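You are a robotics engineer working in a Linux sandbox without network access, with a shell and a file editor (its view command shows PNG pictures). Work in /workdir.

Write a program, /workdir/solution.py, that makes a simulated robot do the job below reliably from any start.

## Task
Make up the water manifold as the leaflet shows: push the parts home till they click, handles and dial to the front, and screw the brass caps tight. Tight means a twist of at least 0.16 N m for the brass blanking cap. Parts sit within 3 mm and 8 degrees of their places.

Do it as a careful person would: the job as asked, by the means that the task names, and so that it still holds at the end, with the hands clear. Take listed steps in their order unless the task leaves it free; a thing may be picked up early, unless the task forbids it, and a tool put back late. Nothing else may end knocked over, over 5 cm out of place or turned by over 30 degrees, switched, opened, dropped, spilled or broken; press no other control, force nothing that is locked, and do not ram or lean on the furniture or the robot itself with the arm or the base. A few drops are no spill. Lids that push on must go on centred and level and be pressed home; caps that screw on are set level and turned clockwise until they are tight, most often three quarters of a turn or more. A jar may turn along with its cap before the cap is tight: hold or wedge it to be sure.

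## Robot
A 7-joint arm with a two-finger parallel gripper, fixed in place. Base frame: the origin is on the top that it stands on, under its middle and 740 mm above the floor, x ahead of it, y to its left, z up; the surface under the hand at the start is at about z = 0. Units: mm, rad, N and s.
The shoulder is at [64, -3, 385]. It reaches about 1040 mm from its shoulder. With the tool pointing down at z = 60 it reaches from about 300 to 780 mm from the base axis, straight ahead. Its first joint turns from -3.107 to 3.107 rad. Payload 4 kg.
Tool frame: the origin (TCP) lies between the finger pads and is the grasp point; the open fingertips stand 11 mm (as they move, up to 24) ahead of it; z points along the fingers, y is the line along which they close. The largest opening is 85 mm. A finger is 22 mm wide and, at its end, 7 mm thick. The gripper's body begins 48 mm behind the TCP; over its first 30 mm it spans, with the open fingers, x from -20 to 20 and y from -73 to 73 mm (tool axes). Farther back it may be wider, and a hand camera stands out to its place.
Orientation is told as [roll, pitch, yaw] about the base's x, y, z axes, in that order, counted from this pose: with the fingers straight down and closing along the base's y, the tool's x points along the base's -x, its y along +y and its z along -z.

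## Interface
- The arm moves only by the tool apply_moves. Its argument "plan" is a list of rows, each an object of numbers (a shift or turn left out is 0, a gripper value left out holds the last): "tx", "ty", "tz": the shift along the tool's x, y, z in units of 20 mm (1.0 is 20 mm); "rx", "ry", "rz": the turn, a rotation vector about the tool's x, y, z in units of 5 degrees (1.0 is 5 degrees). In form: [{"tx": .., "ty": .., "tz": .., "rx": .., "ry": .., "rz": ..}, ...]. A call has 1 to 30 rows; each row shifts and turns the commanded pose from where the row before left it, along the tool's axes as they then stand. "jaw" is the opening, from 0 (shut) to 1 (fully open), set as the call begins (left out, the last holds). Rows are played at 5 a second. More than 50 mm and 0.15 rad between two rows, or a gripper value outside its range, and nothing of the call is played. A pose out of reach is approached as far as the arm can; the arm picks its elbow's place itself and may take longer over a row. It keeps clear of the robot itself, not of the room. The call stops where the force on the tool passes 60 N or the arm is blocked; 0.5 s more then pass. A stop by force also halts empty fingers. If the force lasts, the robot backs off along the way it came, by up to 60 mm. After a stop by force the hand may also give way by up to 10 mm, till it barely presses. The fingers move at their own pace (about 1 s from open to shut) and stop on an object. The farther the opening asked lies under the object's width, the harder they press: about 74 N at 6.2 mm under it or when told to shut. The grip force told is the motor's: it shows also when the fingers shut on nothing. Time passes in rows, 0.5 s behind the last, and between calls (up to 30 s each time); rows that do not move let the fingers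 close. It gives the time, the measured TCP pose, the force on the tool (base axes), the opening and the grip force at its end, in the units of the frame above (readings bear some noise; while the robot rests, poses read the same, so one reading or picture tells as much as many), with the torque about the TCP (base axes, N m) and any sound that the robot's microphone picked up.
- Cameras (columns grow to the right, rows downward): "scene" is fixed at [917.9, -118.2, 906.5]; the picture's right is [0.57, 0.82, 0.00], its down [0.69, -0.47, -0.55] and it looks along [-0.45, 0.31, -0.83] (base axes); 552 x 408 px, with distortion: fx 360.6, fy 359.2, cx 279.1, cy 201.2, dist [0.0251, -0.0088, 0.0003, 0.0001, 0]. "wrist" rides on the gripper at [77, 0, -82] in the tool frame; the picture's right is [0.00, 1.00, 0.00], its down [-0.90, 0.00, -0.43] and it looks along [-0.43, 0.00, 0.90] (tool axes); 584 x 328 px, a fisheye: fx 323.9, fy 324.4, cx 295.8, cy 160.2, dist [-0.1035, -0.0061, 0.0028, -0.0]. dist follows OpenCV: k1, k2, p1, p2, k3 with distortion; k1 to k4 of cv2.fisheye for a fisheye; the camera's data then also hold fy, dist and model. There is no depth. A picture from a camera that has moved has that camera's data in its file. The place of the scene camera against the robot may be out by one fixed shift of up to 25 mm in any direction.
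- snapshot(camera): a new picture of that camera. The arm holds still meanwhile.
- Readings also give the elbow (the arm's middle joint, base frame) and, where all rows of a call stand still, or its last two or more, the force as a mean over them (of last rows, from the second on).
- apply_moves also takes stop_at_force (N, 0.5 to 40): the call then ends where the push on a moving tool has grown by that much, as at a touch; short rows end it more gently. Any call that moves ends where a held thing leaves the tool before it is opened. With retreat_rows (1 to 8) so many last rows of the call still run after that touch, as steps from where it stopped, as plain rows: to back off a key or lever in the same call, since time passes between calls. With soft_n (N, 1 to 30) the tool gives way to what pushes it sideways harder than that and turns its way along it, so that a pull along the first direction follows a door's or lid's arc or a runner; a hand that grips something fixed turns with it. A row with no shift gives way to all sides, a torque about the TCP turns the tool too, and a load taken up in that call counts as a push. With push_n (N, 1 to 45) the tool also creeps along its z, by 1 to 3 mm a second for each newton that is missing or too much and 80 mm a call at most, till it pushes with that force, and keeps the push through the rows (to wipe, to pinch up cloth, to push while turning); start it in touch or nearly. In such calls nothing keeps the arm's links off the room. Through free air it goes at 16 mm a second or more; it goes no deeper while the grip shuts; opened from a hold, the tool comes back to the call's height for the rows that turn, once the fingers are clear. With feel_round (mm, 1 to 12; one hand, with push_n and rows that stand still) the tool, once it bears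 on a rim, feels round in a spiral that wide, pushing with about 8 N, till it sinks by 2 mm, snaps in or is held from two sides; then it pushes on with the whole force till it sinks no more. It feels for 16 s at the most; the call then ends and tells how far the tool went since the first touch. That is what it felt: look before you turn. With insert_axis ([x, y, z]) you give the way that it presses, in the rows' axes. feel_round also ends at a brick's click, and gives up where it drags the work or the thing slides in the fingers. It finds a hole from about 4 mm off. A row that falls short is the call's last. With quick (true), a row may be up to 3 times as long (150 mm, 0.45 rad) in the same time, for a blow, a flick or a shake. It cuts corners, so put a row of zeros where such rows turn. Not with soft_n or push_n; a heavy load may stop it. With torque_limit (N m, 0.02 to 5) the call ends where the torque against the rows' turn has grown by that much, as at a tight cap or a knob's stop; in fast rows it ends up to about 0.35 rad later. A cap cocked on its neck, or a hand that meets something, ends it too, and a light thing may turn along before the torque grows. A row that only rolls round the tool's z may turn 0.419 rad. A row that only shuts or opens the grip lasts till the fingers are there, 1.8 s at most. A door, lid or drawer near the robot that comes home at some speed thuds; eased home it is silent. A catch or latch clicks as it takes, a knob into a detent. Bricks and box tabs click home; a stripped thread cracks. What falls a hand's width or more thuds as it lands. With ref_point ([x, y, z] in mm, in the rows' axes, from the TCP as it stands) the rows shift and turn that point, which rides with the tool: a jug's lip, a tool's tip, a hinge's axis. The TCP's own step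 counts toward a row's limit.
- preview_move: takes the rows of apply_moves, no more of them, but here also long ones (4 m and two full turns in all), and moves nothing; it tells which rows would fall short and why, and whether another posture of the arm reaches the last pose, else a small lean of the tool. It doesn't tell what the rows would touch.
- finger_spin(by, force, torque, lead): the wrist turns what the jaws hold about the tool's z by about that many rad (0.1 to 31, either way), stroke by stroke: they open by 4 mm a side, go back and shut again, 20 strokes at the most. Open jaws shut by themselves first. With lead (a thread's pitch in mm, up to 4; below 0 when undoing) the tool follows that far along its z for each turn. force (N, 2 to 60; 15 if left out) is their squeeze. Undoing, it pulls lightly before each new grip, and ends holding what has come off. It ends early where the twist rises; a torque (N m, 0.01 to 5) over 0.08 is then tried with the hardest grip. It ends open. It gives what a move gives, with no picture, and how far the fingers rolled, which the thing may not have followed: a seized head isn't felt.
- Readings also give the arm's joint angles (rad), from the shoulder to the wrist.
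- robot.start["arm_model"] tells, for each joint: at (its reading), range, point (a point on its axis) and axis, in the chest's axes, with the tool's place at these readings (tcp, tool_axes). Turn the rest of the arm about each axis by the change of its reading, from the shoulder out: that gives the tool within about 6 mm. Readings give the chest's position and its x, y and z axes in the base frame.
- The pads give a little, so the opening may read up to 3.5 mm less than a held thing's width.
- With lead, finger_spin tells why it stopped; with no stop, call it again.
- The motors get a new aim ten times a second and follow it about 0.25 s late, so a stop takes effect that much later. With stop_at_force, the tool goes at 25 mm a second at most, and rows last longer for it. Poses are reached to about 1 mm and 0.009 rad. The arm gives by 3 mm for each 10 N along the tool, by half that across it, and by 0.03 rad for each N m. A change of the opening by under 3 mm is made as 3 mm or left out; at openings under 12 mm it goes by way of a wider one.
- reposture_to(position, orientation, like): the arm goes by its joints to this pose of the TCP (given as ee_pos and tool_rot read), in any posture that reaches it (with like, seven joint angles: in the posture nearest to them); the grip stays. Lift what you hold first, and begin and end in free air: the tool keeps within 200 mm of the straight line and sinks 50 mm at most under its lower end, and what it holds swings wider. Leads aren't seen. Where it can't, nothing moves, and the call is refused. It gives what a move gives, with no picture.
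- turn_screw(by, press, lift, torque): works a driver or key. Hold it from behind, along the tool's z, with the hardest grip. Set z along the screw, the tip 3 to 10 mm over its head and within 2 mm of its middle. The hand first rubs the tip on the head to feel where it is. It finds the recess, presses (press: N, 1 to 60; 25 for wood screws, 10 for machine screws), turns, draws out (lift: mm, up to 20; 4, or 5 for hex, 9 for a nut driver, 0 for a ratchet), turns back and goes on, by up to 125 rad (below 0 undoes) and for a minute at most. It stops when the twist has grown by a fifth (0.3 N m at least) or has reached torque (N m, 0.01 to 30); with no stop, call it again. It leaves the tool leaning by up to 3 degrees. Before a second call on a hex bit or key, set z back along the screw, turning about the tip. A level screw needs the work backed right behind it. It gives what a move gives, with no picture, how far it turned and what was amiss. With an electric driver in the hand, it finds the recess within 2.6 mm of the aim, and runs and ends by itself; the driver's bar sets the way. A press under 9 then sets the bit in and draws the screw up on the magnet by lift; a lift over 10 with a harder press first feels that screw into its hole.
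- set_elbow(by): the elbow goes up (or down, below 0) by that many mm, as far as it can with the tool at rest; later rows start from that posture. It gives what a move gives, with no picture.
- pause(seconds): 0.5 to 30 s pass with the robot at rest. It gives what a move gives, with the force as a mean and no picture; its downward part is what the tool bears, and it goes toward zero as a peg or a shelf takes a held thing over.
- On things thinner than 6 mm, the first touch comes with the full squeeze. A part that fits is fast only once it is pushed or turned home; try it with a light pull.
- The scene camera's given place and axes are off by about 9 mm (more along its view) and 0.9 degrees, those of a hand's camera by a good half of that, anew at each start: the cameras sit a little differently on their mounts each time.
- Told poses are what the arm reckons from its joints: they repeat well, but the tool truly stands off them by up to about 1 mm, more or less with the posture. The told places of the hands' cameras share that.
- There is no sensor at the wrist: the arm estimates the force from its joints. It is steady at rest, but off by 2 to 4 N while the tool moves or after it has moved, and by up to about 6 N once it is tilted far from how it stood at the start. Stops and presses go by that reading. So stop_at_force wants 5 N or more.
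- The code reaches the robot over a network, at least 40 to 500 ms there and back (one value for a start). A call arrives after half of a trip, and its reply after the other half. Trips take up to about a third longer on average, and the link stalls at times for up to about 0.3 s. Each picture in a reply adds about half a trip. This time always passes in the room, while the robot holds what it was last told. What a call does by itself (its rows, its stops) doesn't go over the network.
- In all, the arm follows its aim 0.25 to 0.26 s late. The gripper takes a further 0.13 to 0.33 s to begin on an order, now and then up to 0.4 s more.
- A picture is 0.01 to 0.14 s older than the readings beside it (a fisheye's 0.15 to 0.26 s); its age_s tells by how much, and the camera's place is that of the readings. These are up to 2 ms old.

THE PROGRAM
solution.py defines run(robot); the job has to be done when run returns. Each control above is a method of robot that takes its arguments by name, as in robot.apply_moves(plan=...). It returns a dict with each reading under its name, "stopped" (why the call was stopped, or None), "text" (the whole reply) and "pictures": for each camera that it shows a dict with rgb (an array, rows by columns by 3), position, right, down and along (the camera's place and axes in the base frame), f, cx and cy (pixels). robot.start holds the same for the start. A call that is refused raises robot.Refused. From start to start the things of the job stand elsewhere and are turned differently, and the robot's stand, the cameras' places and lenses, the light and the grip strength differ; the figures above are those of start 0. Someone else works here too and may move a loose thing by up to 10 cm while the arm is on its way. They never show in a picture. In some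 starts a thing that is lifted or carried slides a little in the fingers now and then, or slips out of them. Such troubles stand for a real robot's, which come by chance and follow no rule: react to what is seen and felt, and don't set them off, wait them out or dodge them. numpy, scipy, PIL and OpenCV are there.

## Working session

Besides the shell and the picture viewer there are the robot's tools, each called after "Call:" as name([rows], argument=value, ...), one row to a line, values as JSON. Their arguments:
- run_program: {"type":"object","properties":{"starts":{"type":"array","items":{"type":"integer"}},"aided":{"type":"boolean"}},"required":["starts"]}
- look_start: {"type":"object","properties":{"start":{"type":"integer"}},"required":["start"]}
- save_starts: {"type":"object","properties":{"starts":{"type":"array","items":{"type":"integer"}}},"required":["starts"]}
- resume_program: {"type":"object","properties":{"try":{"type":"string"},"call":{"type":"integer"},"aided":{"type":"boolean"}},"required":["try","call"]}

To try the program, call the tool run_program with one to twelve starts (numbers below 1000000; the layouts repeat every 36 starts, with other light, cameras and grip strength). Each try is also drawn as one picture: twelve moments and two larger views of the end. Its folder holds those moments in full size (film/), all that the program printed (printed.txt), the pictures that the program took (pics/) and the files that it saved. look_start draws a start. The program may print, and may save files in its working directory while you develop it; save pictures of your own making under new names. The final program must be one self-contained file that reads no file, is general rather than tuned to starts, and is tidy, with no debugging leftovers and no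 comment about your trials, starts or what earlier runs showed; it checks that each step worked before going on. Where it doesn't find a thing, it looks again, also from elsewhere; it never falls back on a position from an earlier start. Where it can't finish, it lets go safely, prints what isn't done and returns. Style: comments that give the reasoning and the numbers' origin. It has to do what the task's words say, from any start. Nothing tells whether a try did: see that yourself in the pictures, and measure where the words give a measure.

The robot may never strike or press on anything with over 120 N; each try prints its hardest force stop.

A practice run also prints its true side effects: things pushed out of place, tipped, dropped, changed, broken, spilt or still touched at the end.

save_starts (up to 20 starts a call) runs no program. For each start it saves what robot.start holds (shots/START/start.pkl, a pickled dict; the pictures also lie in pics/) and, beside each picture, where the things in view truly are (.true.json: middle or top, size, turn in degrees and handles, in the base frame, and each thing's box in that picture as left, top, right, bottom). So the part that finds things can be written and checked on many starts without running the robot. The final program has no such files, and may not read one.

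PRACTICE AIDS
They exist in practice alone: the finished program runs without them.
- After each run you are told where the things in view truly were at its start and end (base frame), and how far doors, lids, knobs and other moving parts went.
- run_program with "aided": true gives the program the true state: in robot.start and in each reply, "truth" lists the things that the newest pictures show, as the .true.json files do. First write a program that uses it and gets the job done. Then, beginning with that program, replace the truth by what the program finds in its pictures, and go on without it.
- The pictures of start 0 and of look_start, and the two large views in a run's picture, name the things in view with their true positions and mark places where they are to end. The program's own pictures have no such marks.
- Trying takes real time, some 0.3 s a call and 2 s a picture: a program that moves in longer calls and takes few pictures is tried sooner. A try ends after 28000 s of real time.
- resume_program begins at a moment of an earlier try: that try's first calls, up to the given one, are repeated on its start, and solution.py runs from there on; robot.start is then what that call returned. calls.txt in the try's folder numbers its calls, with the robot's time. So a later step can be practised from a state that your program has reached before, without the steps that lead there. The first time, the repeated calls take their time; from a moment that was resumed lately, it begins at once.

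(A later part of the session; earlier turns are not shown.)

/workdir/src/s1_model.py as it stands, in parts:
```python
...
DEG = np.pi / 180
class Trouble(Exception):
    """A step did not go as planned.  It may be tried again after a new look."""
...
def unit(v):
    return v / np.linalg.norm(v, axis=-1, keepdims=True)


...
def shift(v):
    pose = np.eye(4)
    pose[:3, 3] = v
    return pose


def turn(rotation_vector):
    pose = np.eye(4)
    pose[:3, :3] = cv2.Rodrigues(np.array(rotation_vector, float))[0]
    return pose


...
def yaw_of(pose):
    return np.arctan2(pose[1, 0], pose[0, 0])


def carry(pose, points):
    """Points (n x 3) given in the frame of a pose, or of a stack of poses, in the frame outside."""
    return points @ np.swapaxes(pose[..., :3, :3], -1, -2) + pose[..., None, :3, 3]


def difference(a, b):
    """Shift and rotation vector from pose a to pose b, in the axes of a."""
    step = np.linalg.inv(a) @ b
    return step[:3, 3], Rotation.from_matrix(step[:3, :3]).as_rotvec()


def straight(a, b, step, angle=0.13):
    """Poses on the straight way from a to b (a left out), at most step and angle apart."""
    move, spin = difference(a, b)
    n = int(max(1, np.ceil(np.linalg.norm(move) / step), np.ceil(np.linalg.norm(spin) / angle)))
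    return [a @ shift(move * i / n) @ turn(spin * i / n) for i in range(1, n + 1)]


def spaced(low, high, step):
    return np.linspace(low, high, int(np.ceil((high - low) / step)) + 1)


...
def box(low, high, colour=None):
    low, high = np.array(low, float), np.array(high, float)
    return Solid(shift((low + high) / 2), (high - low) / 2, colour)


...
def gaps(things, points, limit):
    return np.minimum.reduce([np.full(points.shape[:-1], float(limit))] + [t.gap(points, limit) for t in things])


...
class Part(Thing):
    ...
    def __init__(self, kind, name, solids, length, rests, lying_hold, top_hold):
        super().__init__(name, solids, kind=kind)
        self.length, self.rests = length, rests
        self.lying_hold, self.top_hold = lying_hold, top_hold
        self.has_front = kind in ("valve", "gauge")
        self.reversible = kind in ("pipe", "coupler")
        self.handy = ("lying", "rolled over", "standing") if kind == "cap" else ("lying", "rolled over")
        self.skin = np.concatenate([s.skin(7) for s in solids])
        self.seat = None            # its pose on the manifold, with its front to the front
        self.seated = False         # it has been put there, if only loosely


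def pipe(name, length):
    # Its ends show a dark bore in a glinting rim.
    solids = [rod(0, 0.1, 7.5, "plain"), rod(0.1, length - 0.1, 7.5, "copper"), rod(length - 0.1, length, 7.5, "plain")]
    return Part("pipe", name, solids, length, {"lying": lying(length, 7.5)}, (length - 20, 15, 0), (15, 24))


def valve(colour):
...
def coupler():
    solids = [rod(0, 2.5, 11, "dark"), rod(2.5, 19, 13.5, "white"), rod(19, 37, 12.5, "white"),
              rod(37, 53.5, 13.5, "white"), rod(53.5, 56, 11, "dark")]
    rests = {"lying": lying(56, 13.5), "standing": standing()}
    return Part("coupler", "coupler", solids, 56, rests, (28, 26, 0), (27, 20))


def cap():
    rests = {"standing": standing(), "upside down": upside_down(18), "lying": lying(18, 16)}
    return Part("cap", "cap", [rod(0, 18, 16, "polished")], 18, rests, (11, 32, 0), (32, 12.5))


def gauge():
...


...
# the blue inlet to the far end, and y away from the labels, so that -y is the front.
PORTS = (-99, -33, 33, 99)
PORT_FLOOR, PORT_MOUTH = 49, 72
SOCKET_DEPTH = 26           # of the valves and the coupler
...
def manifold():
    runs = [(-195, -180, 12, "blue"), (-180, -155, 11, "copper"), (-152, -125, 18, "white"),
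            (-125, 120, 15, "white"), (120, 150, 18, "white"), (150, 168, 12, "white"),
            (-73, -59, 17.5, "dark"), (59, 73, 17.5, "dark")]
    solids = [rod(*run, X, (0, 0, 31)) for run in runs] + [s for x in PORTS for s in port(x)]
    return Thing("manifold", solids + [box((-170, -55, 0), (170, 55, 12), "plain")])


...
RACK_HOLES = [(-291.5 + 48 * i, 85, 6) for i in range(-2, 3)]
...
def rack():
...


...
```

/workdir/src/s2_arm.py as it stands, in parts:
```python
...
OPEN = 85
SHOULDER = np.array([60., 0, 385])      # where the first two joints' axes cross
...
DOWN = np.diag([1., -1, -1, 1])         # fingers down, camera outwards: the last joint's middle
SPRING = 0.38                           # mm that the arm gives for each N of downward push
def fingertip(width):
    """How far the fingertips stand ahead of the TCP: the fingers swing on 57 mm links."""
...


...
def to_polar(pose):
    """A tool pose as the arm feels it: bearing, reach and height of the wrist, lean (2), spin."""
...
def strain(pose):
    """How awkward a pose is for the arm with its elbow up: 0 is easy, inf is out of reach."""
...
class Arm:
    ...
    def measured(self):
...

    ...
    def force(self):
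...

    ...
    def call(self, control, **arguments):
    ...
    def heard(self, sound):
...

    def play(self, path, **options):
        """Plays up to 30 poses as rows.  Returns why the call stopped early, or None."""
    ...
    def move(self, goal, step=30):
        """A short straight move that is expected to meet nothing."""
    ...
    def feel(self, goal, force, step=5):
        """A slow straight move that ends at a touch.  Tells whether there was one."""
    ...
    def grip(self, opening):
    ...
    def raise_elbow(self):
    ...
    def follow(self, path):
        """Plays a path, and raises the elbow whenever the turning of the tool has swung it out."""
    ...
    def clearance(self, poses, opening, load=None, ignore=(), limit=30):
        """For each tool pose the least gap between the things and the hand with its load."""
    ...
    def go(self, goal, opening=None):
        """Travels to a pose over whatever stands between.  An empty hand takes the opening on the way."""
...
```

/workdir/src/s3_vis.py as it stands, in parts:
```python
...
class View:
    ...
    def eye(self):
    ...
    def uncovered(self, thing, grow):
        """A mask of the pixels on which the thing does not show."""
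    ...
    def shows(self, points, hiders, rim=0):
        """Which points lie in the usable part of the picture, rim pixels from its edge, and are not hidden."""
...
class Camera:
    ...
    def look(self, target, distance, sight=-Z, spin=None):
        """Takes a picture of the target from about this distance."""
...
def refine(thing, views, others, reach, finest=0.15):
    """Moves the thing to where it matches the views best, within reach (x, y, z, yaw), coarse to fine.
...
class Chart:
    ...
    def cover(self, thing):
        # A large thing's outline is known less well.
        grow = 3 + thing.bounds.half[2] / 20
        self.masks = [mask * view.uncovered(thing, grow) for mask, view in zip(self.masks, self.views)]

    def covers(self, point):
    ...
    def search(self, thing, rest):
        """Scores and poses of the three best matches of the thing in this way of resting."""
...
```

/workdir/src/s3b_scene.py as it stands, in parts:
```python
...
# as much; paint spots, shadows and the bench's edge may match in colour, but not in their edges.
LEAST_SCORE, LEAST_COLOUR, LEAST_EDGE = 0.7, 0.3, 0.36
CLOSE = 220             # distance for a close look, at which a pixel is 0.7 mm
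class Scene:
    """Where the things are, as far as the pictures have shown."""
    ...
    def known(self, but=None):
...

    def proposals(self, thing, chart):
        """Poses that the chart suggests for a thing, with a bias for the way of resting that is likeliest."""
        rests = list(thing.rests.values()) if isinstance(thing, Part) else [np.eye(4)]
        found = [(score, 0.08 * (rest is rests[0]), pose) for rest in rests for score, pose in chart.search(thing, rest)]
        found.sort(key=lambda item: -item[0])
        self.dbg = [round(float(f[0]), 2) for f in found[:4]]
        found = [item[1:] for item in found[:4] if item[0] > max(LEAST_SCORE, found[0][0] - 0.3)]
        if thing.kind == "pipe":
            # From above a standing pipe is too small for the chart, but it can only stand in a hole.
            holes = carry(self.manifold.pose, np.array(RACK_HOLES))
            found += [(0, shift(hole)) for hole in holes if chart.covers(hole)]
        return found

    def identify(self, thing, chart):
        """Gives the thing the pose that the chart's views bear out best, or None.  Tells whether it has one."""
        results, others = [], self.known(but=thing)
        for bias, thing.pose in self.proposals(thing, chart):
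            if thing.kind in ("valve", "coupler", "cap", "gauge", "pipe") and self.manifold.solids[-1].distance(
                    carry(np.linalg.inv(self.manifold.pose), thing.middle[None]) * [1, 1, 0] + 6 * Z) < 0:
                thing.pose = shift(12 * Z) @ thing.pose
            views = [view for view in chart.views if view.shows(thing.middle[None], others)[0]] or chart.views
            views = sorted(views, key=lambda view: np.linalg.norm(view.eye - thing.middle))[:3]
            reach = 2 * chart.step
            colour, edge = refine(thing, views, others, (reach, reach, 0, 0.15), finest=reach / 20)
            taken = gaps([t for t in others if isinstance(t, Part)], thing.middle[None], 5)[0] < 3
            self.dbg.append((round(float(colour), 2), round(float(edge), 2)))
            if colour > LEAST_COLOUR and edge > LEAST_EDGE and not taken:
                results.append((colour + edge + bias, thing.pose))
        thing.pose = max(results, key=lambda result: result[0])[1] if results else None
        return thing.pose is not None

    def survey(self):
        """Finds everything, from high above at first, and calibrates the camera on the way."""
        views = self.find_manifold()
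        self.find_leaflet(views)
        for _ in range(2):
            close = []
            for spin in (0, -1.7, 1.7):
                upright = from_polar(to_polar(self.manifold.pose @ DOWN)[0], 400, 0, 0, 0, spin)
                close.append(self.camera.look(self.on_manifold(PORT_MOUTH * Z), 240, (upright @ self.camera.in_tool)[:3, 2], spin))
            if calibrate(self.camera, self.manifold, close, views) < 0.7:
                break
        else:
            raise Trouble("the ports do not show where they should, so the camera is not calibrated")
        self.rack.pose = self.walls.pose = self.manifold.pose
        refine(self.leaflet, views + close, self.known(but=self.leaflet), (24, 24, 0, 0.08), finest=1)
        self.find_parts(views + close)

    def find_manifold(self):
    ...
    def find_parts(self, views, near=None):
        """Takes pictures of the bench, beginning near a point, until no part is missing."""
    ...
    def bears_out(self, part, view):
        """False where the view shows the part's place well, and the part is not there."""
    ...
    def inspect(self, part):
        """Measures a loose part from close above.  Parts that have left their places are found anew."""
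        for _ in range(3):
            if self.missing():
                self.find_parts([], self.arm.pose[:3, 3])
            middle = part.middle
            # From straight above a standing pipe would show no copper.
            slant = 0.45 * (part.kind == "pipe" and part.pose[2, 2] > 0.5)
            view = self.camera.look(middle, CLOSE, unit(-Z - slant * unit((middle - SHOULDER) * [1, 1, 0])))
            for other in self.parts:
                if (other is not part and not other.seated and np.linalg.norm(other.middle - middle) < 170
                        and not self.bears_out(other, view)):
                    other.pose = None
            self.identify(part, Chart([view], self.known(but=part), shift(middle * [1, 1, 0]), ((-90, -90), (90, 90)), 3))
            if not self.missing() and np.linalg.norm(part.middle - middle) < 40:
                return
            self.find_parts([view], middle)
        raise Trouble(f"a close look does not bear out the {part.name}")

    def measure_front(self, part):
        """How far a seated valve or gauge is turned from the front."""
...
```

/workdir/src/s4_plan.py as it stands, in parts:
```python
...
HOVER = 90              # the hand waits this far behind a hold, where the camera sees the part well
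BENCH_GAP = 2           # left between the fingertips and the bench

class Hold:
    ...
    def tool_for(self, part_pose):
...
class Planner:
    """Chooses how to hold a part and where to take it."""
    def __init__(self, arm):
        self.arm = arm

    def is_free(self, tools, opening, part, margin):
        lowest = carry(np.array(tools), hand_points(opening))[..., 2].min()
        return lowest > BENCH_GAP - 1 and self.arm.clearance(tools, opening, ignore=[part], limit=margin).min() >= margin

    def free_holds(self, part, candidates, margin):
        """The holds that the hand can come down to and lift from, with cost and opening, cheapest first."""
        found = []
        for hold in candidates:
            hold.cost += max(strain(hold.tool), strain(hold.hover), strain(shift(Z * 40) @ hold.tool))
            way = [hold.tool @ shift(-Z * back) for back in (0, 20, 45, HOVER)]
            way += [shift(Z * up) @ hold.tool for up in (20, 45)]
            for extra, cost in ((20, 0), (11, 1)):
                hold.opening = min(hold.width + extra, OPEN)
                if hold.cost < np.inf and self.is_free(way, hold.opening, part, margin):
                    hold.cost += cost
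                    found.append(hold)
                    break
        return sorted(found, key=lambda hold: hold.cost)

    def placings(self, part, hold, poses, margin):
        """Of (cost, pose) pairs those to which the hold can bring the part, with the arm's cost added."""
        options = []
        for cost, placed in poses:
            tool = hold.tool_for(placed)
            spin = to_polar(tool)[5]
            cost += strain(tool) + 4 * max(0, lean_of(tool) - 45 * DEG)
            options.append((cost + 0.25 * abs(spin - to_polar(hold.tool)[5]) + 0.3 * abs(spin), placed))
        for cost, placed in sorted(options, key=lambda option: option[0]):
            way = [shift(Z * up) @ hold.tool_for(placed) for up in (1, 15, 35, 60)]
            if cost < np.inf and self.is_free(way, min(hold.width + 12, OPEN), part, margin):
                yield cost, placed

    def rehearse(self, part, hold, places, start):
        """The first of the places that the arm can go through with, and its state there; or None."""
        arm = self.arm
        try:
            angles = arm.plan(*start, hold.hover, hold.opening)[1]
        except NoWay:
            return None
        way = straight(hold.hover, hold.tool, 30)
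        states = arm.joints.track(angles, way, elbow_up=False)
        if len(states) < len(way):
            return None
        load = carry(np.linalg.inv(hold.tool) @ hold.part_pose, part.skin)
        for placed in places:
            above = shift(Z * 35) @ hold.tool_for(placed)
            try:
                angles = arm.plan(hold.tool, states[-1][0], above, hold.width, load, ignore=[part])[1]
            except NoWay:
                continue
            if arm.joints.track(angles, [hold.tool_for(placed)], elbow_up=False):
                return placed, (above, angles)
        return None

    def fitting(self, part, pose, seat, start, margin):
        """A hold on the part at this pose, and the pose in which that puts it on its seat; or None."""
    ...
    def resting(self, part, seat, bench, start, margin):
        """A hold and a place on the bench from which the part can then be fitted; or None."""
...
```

View /workdir/v/a.png

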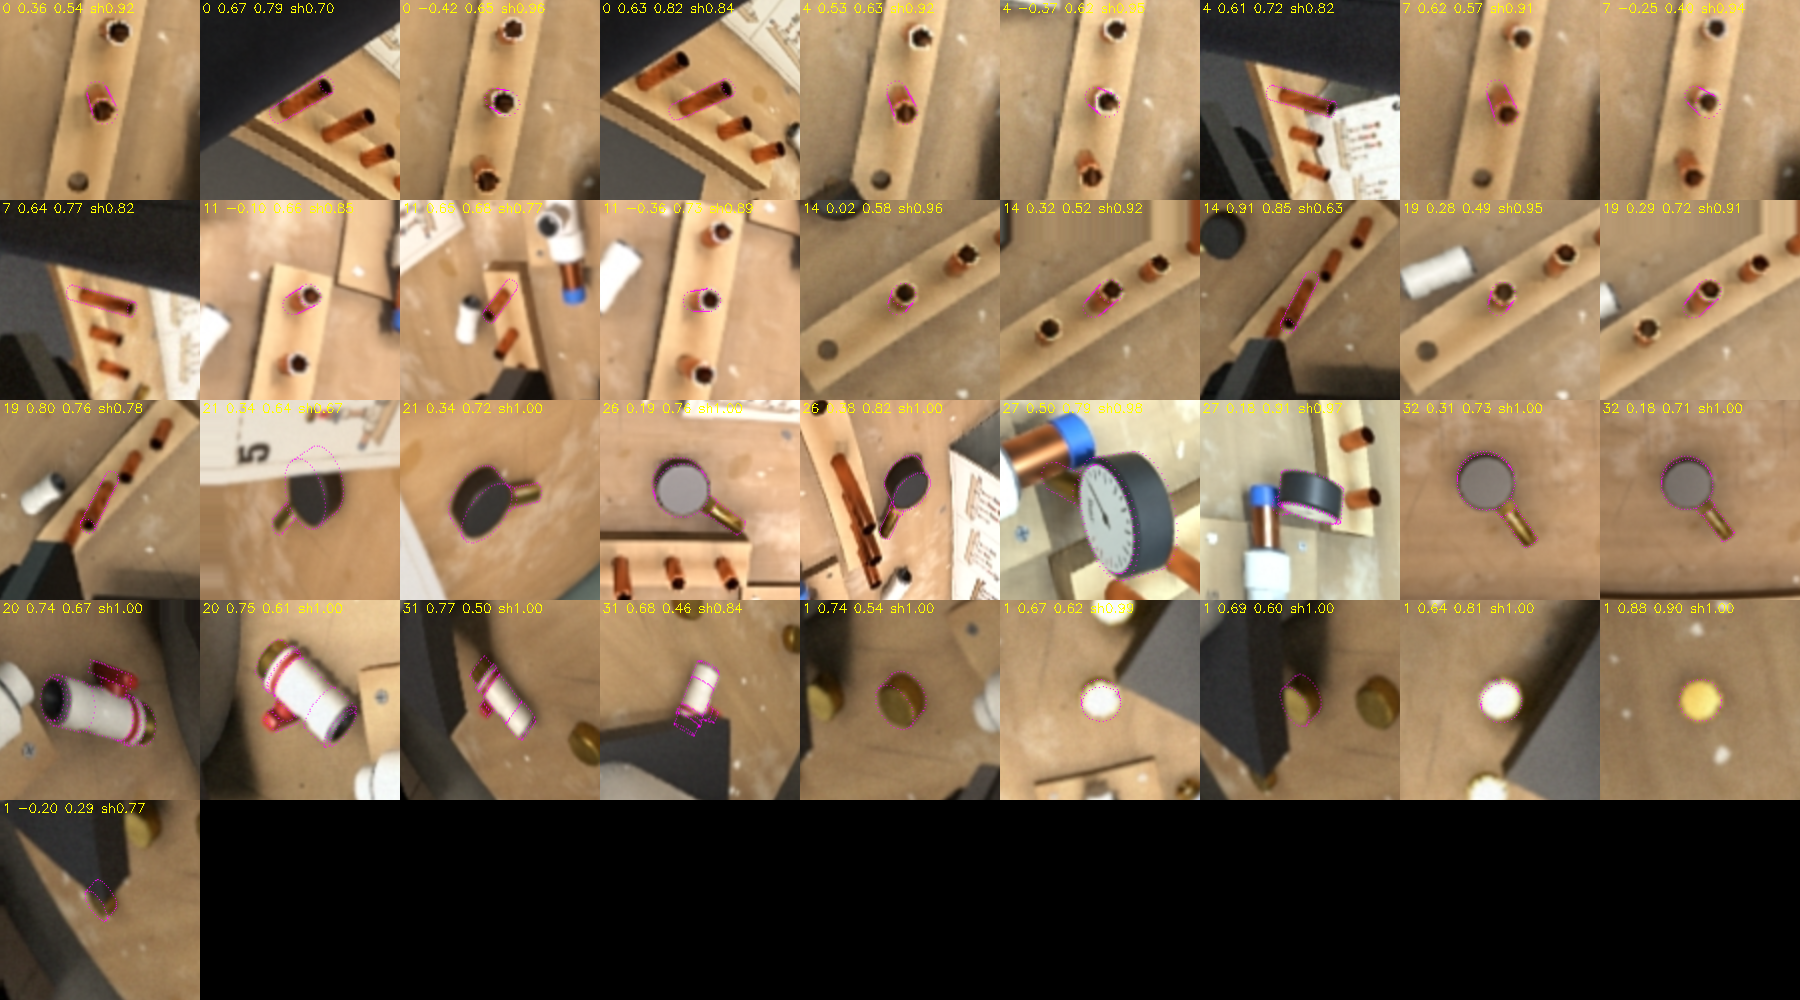

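```bash
cd /workdir && python - <<'EOF'
s=open('src/s3_vis.py').read()
s=s.replace('''        # A large thing's outline is known less well.
        grow = 3 + thing.bounds.half[2] / 20
        self.masks = [mask * view.uncovered(thing, grow) for mask, view in zip(self.masks, self.views)]
''','''        self.masks = [mask * view.uncovered(thing, 4) for mask, view in zip(self.masks, self.views)]
''')
open('src/s3_vis.py','w').write(s)
s=open('src/s3b_scene.py').read()
a=s.index('    def proposals('); b=s.index('    def survey(')
s=s[:a]+'''    def proposals(self, thing, chart):
        """Poses worth trying for a thing, each with a bias for the likelier ones."""
        rests = list(thing.rests.values()) if isinstance(thing, Part) else [np.eye(4)]
        found = [(score, 0.15 * (rest is rests[0]), pose) for rest in rests for score, pose in chart.search(thing, rest)]
        found.sort(key=lambda item: -item[0] - item[1])
        self.dbg = [round(float(f[0]), 2) for f in found[:4]]
        found = [item[1:] for item in found[:4] if item[0] > max(LEAST_SCORE, found[0][0] - 0.35)]
        if isinstance(thing, Part):
            # What has come to lie on the board lies higher by the board's thickness.
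            for i, (bias, pose) in enumerate(found):
                x, y, _ = (np.linalg.inv(self.manifold.pose) @ pose @ thing.bounds.pose)[:3, 3]
                found[i] = bias, shift(BOARD[2] * Z * (abs(x) < BOARD[0] and abs(y) < BOARD[1])) @ pose
        if thing.kind == "gauge":
            found += [(0, pose @ turn(Z * np.pi)) for _, pose in found]
        if thing.kind == "pipe":
            # From above a standing pipe is too small for the chart, but it can only stand in a hole.
            found += [(0, shift(hole)) for hole in carry(self.manifold.pose, np.array(RACK_HOLES)) if chart.covers(hole)]
        if thing.pose is not None:
            found.append((0.25, thing.pose))
        return found

    def identify(self, thing, chart):
        """Gives the thing the pose that the chart's views bear out best, or None.  Tells whether it has one."""
        results, others = [], self.known(but=thing)
        for bias, thing.pose in self.proposals(thing, chart):
            if gaps([t for t in others if isinstance(t, Part)], thing.middle[None], 5)[0] < 3:
                continue
            views = [view for view in chart.views if view.shows(thing.middle[None], others)[0]] or chart.views
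            views = sorted(views, key=lambda view: np.linalg.norm(view.eye - thing.middle))[:3]
            reach = 2 * chart.step
            colour, edge = refine(thing, views, others, (reach, reach, 0, 0.15), finest=reach / 20)
            self.dbg.append((round(float(colour), 2), round(float(edge), 2)))
            if colour > LEAST_COLOUR and edge > LEAST_EDGE:
                results.append((colour + edge + bias, thing.pose))
        thing.pose = max(results, key=lambda result: result[0])[1] if results else None
        return thing.pose is not None

'''+s[b:]
s=s.replace("= 0.7, 0.3, 0.36","= 0.5, 0.25, 0.36")
s=s.replace('''        self.find_parts(views + close)
''','''        # Only a slanting look tells the long pipes from the short ones.
        views.append(self.look_aslant(self.rack.middle + 40 * Z, 300, self.manifold.pose[:3, 1]))
        self.find_parts(views + close)

    def look_aslant(self, target, distance, line):
        """Looks down at 27 degrees from the upright, along a level line, from the side away from the robot."""
        return self.camera.look(target, distance, unit(-Z - 0.5 * line * np.sign(line @ (target - SHOULDER))))
''')
s=s.replace('''            # From straight above a standing pipe would show no copper.
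            slant = 0.45 * (part.kind == "pipe" and part.pose[2, 2] > 0.5)
            view = self.camera.look(middle, CLOSE, unit(-Z - slant * unit((middle - SHOULDER) * [1, 1, 0])))
''','''            if part.kind == "pipe" and part.pose[2, 2] > 0.5:
                view = self.look_aslant(middle, CLOSE, self.manifold.pose[:3, 1])
            else:
                view = self.camera.look(middle, CLOSE)
''')
open('src/s3b_scene.py','w').write(s)
s=open('src/s1_model.py').read()
s=s.replace('''PORTS = (-99, -33, 33, 99)
''','''BOARD = (170, 55, 12)       # half its length, half its width, its thickness
PORTS = (-99, -33, 33, 99)
''').replace('[box((-170, -55, 0), (170, 55, 12), "plain")]','[box((-BOARD[0], -BOARD[1], 0), BOARD, "plain")]')
open('src/s1_model.py','w').write(s)
EOF
cat > src/s5_job.py <<'EOF'


# ---------------------------------------------------------------------------- the job

TOUCH = 7               # a push that is surely a touch: the force reading drifts by up to 4 N
FIRM = 53               # above the firmest push fit (45 N) and below the arm's own stop (60 N)
ABOVE = 45              # a carried part stops this far above its place, clear of any socket's rim
TIGHT = 0.28            # N m: well over the 0.16 that is asked for
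CAP_SET, CAP_TRAVEL = 5, 7      # a cap set on a valve overlaps its thread by 5, and screws down 7 more
FRONT_TOLERANCE = 3.5 * DEG     # 8 degrees are allowed; a look is good to about 1.5


def kit():
    """The parts in the leaflet's order, each with its port's place and the height of its foot."""
    pipes = [pipe("long pipe", 96), pipe("short pipe", 66), pipe("long pipe", 96), pipe("short pipe", 66)]
    fittings = [valve("blue"), valve("red"), valve("green"), coupler()]
    ends = [cap(), cap(), cap(), gauge()]
    for x, lower, middle, upper in zip(PORTS, pipes, fittings, ends):
        lower.place = x, PORT_FLOOR
        middle.place = x, PORT_FLOOR + lower.length - SOCKET_DEPTH
        upper.place = x, middle.place[1] + middle.length - (CAP_SET if upper.kind == "cap" else SOCKET_DEPTH)
        upper.base = middle
    # The red valve is the lowest, so its cap goes on while its neighbours leave the most room.
    return pipes + fittings + [ends[1], ends[0], ends[2], ends[3]]


class Job:
    def __init__(self, robot):
        self.parts = kit()
        self.scene = Scene(robot, self.parts)
        self.arm, self.camera = self.scene.arm, self.scene.camera
        self.planner = Planner(self.arm)
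        self.held = None            # the part in the hand, and the hold with which it was taken
        self.done = []

    def run(self):
        self.persist(self.scene.survey)
        for part in self.parts:
            part.seat = self.scene.manifold.pose @ shift([part.place[0], 0, part.place[1]]) @ turn(-Z * np.pi / 2)
        for part in self.parts:
            self.persist(self.mount, part)
            self.done.append(part)

    def persist(self, step, *arguments):
        """Tries a step until it works.  Every try begins with an empty hand and a new look."""
        for tries_left in reversed(range(7)):
            try:
                return step(*arguments)
            except Trouble as trouble:
                print("trouble:", trouble)
                self.recover()
                if not tries_left:
                    raise

    def mount(self, part):
        for _ in range(4):
            if not part.seated:
                self.bring(part)
        if not part.seated:
            raise Trouble(f"the {part.name} is still not within the hand's reach")
        if part.kind == "cap":
            self.screw(part)
        else:
            self.secure(part, part)

    # ------------------------------------------------------------------------ carrying

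    def bring(self, part):
        """Sets the part loosely on its seat or, if it lies awkwardly for that, on a better spot."""
        scene, planner = self.scene, self.planner
        scene.inspect(part)
        start = self.arm.pose, self.arm.angles
        # A part that reaches into a fixture in the model really leans on it, at a slant that is not known.
        leans = part.pose[2, 2] < 0.5 and gaps([scene.manifold, scene.rack], carry(part.pose, part.skin), 1).min() < -3
        for margin in (7, 2.5):
            plan = not leans and planner.fitting(part, part.pose, part.seat, start, margin)
            if plan:
                self.pick(part, plan[0])
                return self.insert(plan[1])
            plan = planner.resting(part, part.seat, scene.manifold.pose, start, margin)
            if plan:
                self.pick(part, plan[0])
                return self.set_down(plan[1])
        raise Trouble(f"the hand finds no hold on the {part.name}")

    def pick(self, part, hold):
        arm = self.arm
        self.planner.tried.append(hold.tool)
        arm.go(hold.hover, hold.opening)
        if not self.scene.bears_out(part, self.camera.shoot()):
            part.pose = None
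            raise Trouble(f"the {part.name} is no longer where it was")
        # The fingertips may well meet the bench at the very end.
        if arm.feel(hold.tool, TOUCH + 2) and np.linalg.norm(difference(arm.measured, hold.tool)[0]) > 4:
            arm.move(hold.hover)
            raise Trouble(f"the hand met something on its way to the {part.name}")
        arm.grip(0)
        if abs(arm.width - hold.width + 1) > 4:
            width = arm.width
            arm.grip(hold.opening)
            arm.move(hold.hover)
            raise Trouble(f"the jaws closed to {width:.0f} mm, which is not the {part.name}")
        hold.tool, hold.width = arm.pose, arm.width
        self.held, part.pose = (part, hold), None
        arm.load = carry(np.linalg.inv(hold.tool) @ hold.part_pose, part.skin)
        if arm.feel(shift(Z * 30) @ hold.tool, 25):
            raise Trouble(f"the {part.name} is caught")

    def carry_to(self, placed):
        """Carries the held part to above a pose.  Returns the tool pose that puts it there."""
        part, hold = self.held
        goal = hold.tool_for(placed)
        self.planner.tried.append(goal)
        self.arm.go(shift(Z * ABOVE) @ goal)
        if self.arm.width < hold.width - 4:
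            raise Trouble(f"the {part.name} has slipped out")
        return goal

    def release(self, placed):
        arm = self.arm
        part, hold = self.held
        arm.grip(min(hold.width + 13, OPEN))
        self.held, arm.load, part.pose = None, None, placed
        arm.move(shift(Z * 60) @ arm.pose)

    def set_down(self, placed):
        goal = self.carry_to(placed)
        self.arm.feel(shift(Z * 4) @ goal, TOUCH) or self.arm.feel(shift(-Z * 8) @ goal, TOUCH, step=2)
        self.release(placed)

    def insert(self, placed):
        """Lowers the held part into its socket, or a cap onto its thread, and lets go."""
        arm = self.arm
        part = self.held[0]
        goal = self.carry_to(placed)
        # A push fit slides freely up to its last millimetre, so it is let go short of that; a cap is set down.
        overlap, end = (CAP_SET, -3) if part.kind == "cap" else (23, 7)

        def height():
            return arm.measured[2, 3] - goal[2, 3]

        if part.kind == "cap":
            touched = arm.feel(shift(Z * 9) @ goal, TOUCH) or arm.feel(shift(Z * end) @ goal, TOUCH - 1, step=1.5)
        else:
            touched = arm.feel(shift(Z * end) @ goal, TOUCH, step=3)
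        print(f"  insert {part.name}: touched {touched} at {height():.1f} F {arm.force}")
        if touched and height() > 0.62 * overlap:
            arm.play([arm.pose] * 5, push_n=10, feel_round=6, insert_axis=(-arm.pose[2, :3]).tolist())
            print("  feel_round", arm.reading["stopped"], (arm.measured - goal)[:3, 3].round(1))
            arm.pose = arm.measured
            if height() > 0.62 * overlap:
                arm.move(shift(Z * 30) @ arm.pose)
                raise Trouble(f"the {part.name} does not go onto its seat")
        part.seated = True
        self.release(placed)

    def recover(self):
        """Leaves the hand empty and in free air.  A part that it still holds is put back where it was."""
        arm = self.arm
        arm.pose = arm.measured
        if self.held:
            part, hold = self.held
            try:
                if arm.width > hold.width - 4 and arm.opening == 0:
                    arm.raise_elbow()
                    self.set_down(hold.part_pose)
            except Trouble as trouble:
                print("trouble:", trouble)
        if self.held:
            self.held, arm.load = None, None
            arm.grip(min(hold.width + 13, OPEN))
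        arm.play(straight(arm.pose, shift(Z * 50) @ arm.pose, 25))
        arm.raise_elbow()

    # ------------------------------------------------------------------------ making fast

    def top_tool(self, part, width, depth, spins):
        """The best upright tool pose on the part's axis whose fingertips reach depth below its upper end."""
        tip = part.pose[:3, 3] + Z * (part.length - depth)
        options = []
        for yaw in (0, np.pi) if part.kind == "gauge" and width else np.arange(0, 360, 15) * DEG:
            tool = shift(tip) @ turn(Z * (yaw_of(part.pose) + yaw + np.pi / 2)) @ DOWN @ shift(-Z * fingertip(width))
            gap = self.arm.clearance([tool], width and width + 16, ignore=[part, part.base], limit=8)[0]
            options.append((strain(tool) + spins(to_polar(tool)[5]) + 8 - gap, tool))
        return min(options, key=lambda option: option[0])[1]

    def take_top(self, part, spins):
        """Brings the open jaws round the upper end of a seated part."""
        width, depth = part.top_hold
        tool = self.top_tool(part, width, depth, spins)
        self.arm.go(shift(Z * (depth + 15)) @ tool, width + 16)
        if self.arm.feel(tool, TOUCH + 2):
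            raise Trouble(f"the hand met something at the {part.name}")
        return tool

    def secure(self, part, top):
        """Turns a seated part to the front and presses it home, both by way of the part on top (or itself)."""
        if part.has_front:
            self.turn_to_front(part, top)
        self.press(top)
        if part.has_front and abs(self.scene.measure_front(part)) > 1.5 * FRONT_TOLERANCE:
            raise Trouble(f"the {part.name} has turned under the push")

    def turn_to_front(self, part, top):
        arm = self.arm
        for _ in range(4):
            error = self.scene.measure_front(part)
            print(f"  front {part.name}: {error / DEG:.1f}")
            if abs(error) < FRONT_TOLERANCE:
                return
            # Seen from above the tool's spin runs clockwise, so it grows by the error.
            tool = self.take_top(top, lambda spin: max(abs(spin), abs(spin + error)))
            arm.grip(top.top_hold[0] - 4)
            if arm.width < top.top_hold[0] - 3.5:
                print("  width", arm.width)
            arm.follow([tool @ turn(Z * angle) for angle in np.sign(error) * spaced(0, abs(error), 0.12)[1:]])
            arm.grip(top.top_hold[0] + 16)
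            arm.move(shift(Z * (top.top_hold[1] + 15)) @ arm.pose)
        raise Trouble(f"the {part.name} does not turn to the front")

    def press(self, part):
        """Pushes on the part's upper end with the shut fingertips until it clicks."""
        arm = self.arm
        now = to_polar(arm.pose)[5]
        tool = self.top_tool(part, 0, 0, lambda spin: 0.3 * abs(spin - now) + 0.3 * abs(spin))
        arm.go(shift(Z * 32) @ tool, 0)
        arm.sounds.clear()
        idle = arm.force
        touched = arm.feel(shift(Z * 6) @ tool, TOUCH) or arm.feel(shift(-Z * 8) @ tool, TOUCH, step=2)
        height = arm.measured[2, 3] - tool[2, 3]
        log = []
        while touched and height < 9 and not arm.heard("snap") and arm.force[2] < FIRM - 2:
            # The arm gives sideways under a push; following the side force keeps the push straight.
            step = min(9, FIRM - arm.force[2]) * SPRING
            aside = ((arm.force - idle) * [0.08, 0.08, 0]).clip(-0.7, 0.7)
            touched = not arm.play([shift(aside - Z * step) @ arm.pose] * 2) and arm.pose[2, 3] > tool[2, 3] - 35
            height = arm.measured[2, 3] - tool[2, 3]
            log.append(f"{height:.1f}/{arm.force.round().astype(int).tolist()}")
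        print(f"  press {part.name}:", log[0] if log else height, log[-2:], arm.sounds)
        arm.move(shift(Z * 32) @ tool, step=12)
        if abs(height) > 3.5:
            raise Trouble(f"the {part.name} stands {height:.0f} mm off its height")
        if not arm.heard("snap"):
            print("  NO SNAP")

    def screw(self, part):
        """Turns a cap that sits on its valve until the twist rises."""
        arm = self.arm
        # The wrist makes its longest strokes when they begin 1.2 rad before its middle.
        self.take_top(part, lambda spin: abs(spin + 1.2))
        arm.raise_elbow()
        arm.sounds.clear()
        rolled, start = 0, arm.measured[2, 3]
        for _ in range(6):
            stopped = arm.call("finger_spin", by=9, force=15, torque=TIGHT, lead=2)
            arm.pose, arm.opening = arm.measured, arm.width
            rolled += arm.reading["fingers rolled"]
            print(f"  spin {rolled:.1f} dz {arm.measured[2, 3] - start:.1f} F {arm.force} {stopped} {arm.sounds}")
            if stopped or arm.heard("pop"):
                break
        arm.move(shift(Z * 30) @ arm.pose)
        part.pose = shift(-Z * CAP_TRAVEL) @ part.seat
        print(f"  front {part.base.name}: {self.scene.measure_front(part.base) / DEG:.1f}")


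def run(robot):
    job = Job(robot)
    try:
        job.run()
    except Trouble:
        print("not done:", ", ".join(part.name for part in job.parts if part not in job.done))
    else:
        print("the manifold is made up")
EOF
python - <<'EOF'
s=open('/workdir/src/s1_model.py').read()
s=s.replace('''        self.seat = None            # its pose on the manifold, with its front to the front
''','''        self.place = None           # where it belongs: its port's x and the height of its foot
        self.seat = None            # its pose there, with its front to the front
        self.base = None            # for a cap, the valve that it goes on
''')
open('/workdir/src/s1_model.py','w').write(s)
s=open('/workdir/src/s4_plan.py').read()
s=s.replace('''        self.arm = arm

    def is_free''','''        self.arm = arm
        self.tried = []             # tool poses of the present step's earlier tries

    def cost(self, tool):
        """The arm's strain at a pose; a new try prefers other poses than those that have failed."""
        like = [difference(tool, other) for other in self.tried]
        return strain(tool) + 2 * sum(np.linalg.norm(move) < 25 and np.linalg.norm(spin) < 0.3 for move, spin in like)

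    def is_free''')
s=s.replace("hold.cost += max(strain(hold.tool),","hold.cost += max(self.cost(hold.tool),").replace("cost += strain(tool) + 4 *","cost += self.cost(tool) + 4 *")
s=s.replace("above = shift(Z * 35) @ hold.tool_for(placed)","above = shift(Z * ABOVE) @ hold.tool_for(placed)")
s=s.replace('''BENCH_GAP = 2 ''','''ABOVE = 45              # a carried part stops this far above its place, clear of any socket's rim
BENCH_GAP = 2 ''')
open('/workdir/src/s4_plan.py','w').write(s)
s=open('/workdir/src/s5_job.py').read()
s=s.replace('''ABOVE = 45              # a carried part stops this far above its place, clear of any socket's rim
''','').replace('''            self.done.append(part)
''','''            self.done.append(part)
            self.planner.tried.clear()
''')
open('/workdir/src/s5_job.py','w').write(s)
EOF
cat > src/d_wrap.py <<'EOF'


# ---- dev only: logging
import time, traceback, pickle
class Proxy:
    def __init__(s, robot):
        s.r=robot; s.Refused=robot.Refused; s.start=robot.start; s.n=0; s.shots=[]; s.last=robot.start; s.log=open('log.txt','w'); s.truth=None
    def __getattr__(s,name):
        f=getattr(s.r,name)
        def g(**k):
            s.n+=1; rep=f(**k)
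            if name=='snapshot':
                p=dict(rep['pictures']['wrist']); p['png']=cv2.imencode('.png',np.asarray(p.pop('rgb'))[:,:,::-1])[1]
                who=[f.name for f in traceback.extract_stack()[:-1] if f.name not in('shoot','look','g','persist','run','mount','<module>','_run','inner')]
                s.shots.append(dict(label='/'.join(who[-2:]),pic=p,width=s.last['gripper_width'],truth=rep.get('truth'),n=s.n)); s.truth=rep.get('truth')
                s.log.write('#%d snapshot %d %s\n'%(s.n,len(s.shots)-1,s.shots[-1]['label']))
            elif 'ee_pos' in rep:
                s.last=rep; o={a:b for a,b in k.items() if a!='plan'}
                s.log.write('#%d %.1f %s%s %s p=%s F=%s w=%.1f q=%s %s %s\n'%(s.n,rep['t'],name,len(k['plan']) if 'plan' in k else '',o or '',rep['ee_pos'],rep['ft_force'],rep['gripper_width'],np.round(rep['joint angles'],1).tolist(),rep.get('heard') or '',rep['stopped'] or ('OUT OF REACH' if 'out of reach' in rep['text'] else '')))
            s.log.flush()
            return rep
        return g
_print=print
def run(robot):
    global print
    rb=Proxy(robot); job=Job(rb); short=[]
    def print(*a):
        m=' '.join(map(str,a)); rb.log.write('>> '+m+'\n')
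        if not m.startswith(' '): _print('#%d'%rb.n,m[:150])
    poses=[]
    shoot=job.camera.shoot
    def logged():
        v=shoot(); poses.append([(t.name,t.pose,getattr(t,'seated',0)) for t in job.scene.fixtures+job.parts]); return v
    job.camera.shoot=logged
    try:
        job.run(); print('DONE t=%.0f cpu=%.0f pics=%d'%(rb.last['t'],time.process_time(),len(rb.shots)))
    except Trouble:
        print('not done:',', '.join(p.name for p in job.parts if p not in job.done))
    except Exception:
        _print(traceback.format_exc()[-900:])
    finally:
        pickle.dump(dict(shots=rb.shots,poses=poses,mount=job.camera.mount,in_tool=job.camera.in_tool,wood=job.camera.wood,start={k:v for k,v in rb.start.items() if k!='pictures'}),open('data.pkl','wb'))
EOF
cat > mk.sh <<'EOF'
#!/bin/sh
cd /workdir && cat src/s1_model.py src/s2_arm.py src/s3_vis.py src/s3b_scene.py src/s4_plan.py src/s5_job.py $1 > solution.py && python -m py_compile solution.py && (python -m pyflakes solution.py 2>/dev/null | head; wc -l solution.py)
EOF
chmod +x mk.sh; ./mk.sh src/d_wrap.py
```

```text
1746 solution.py
```

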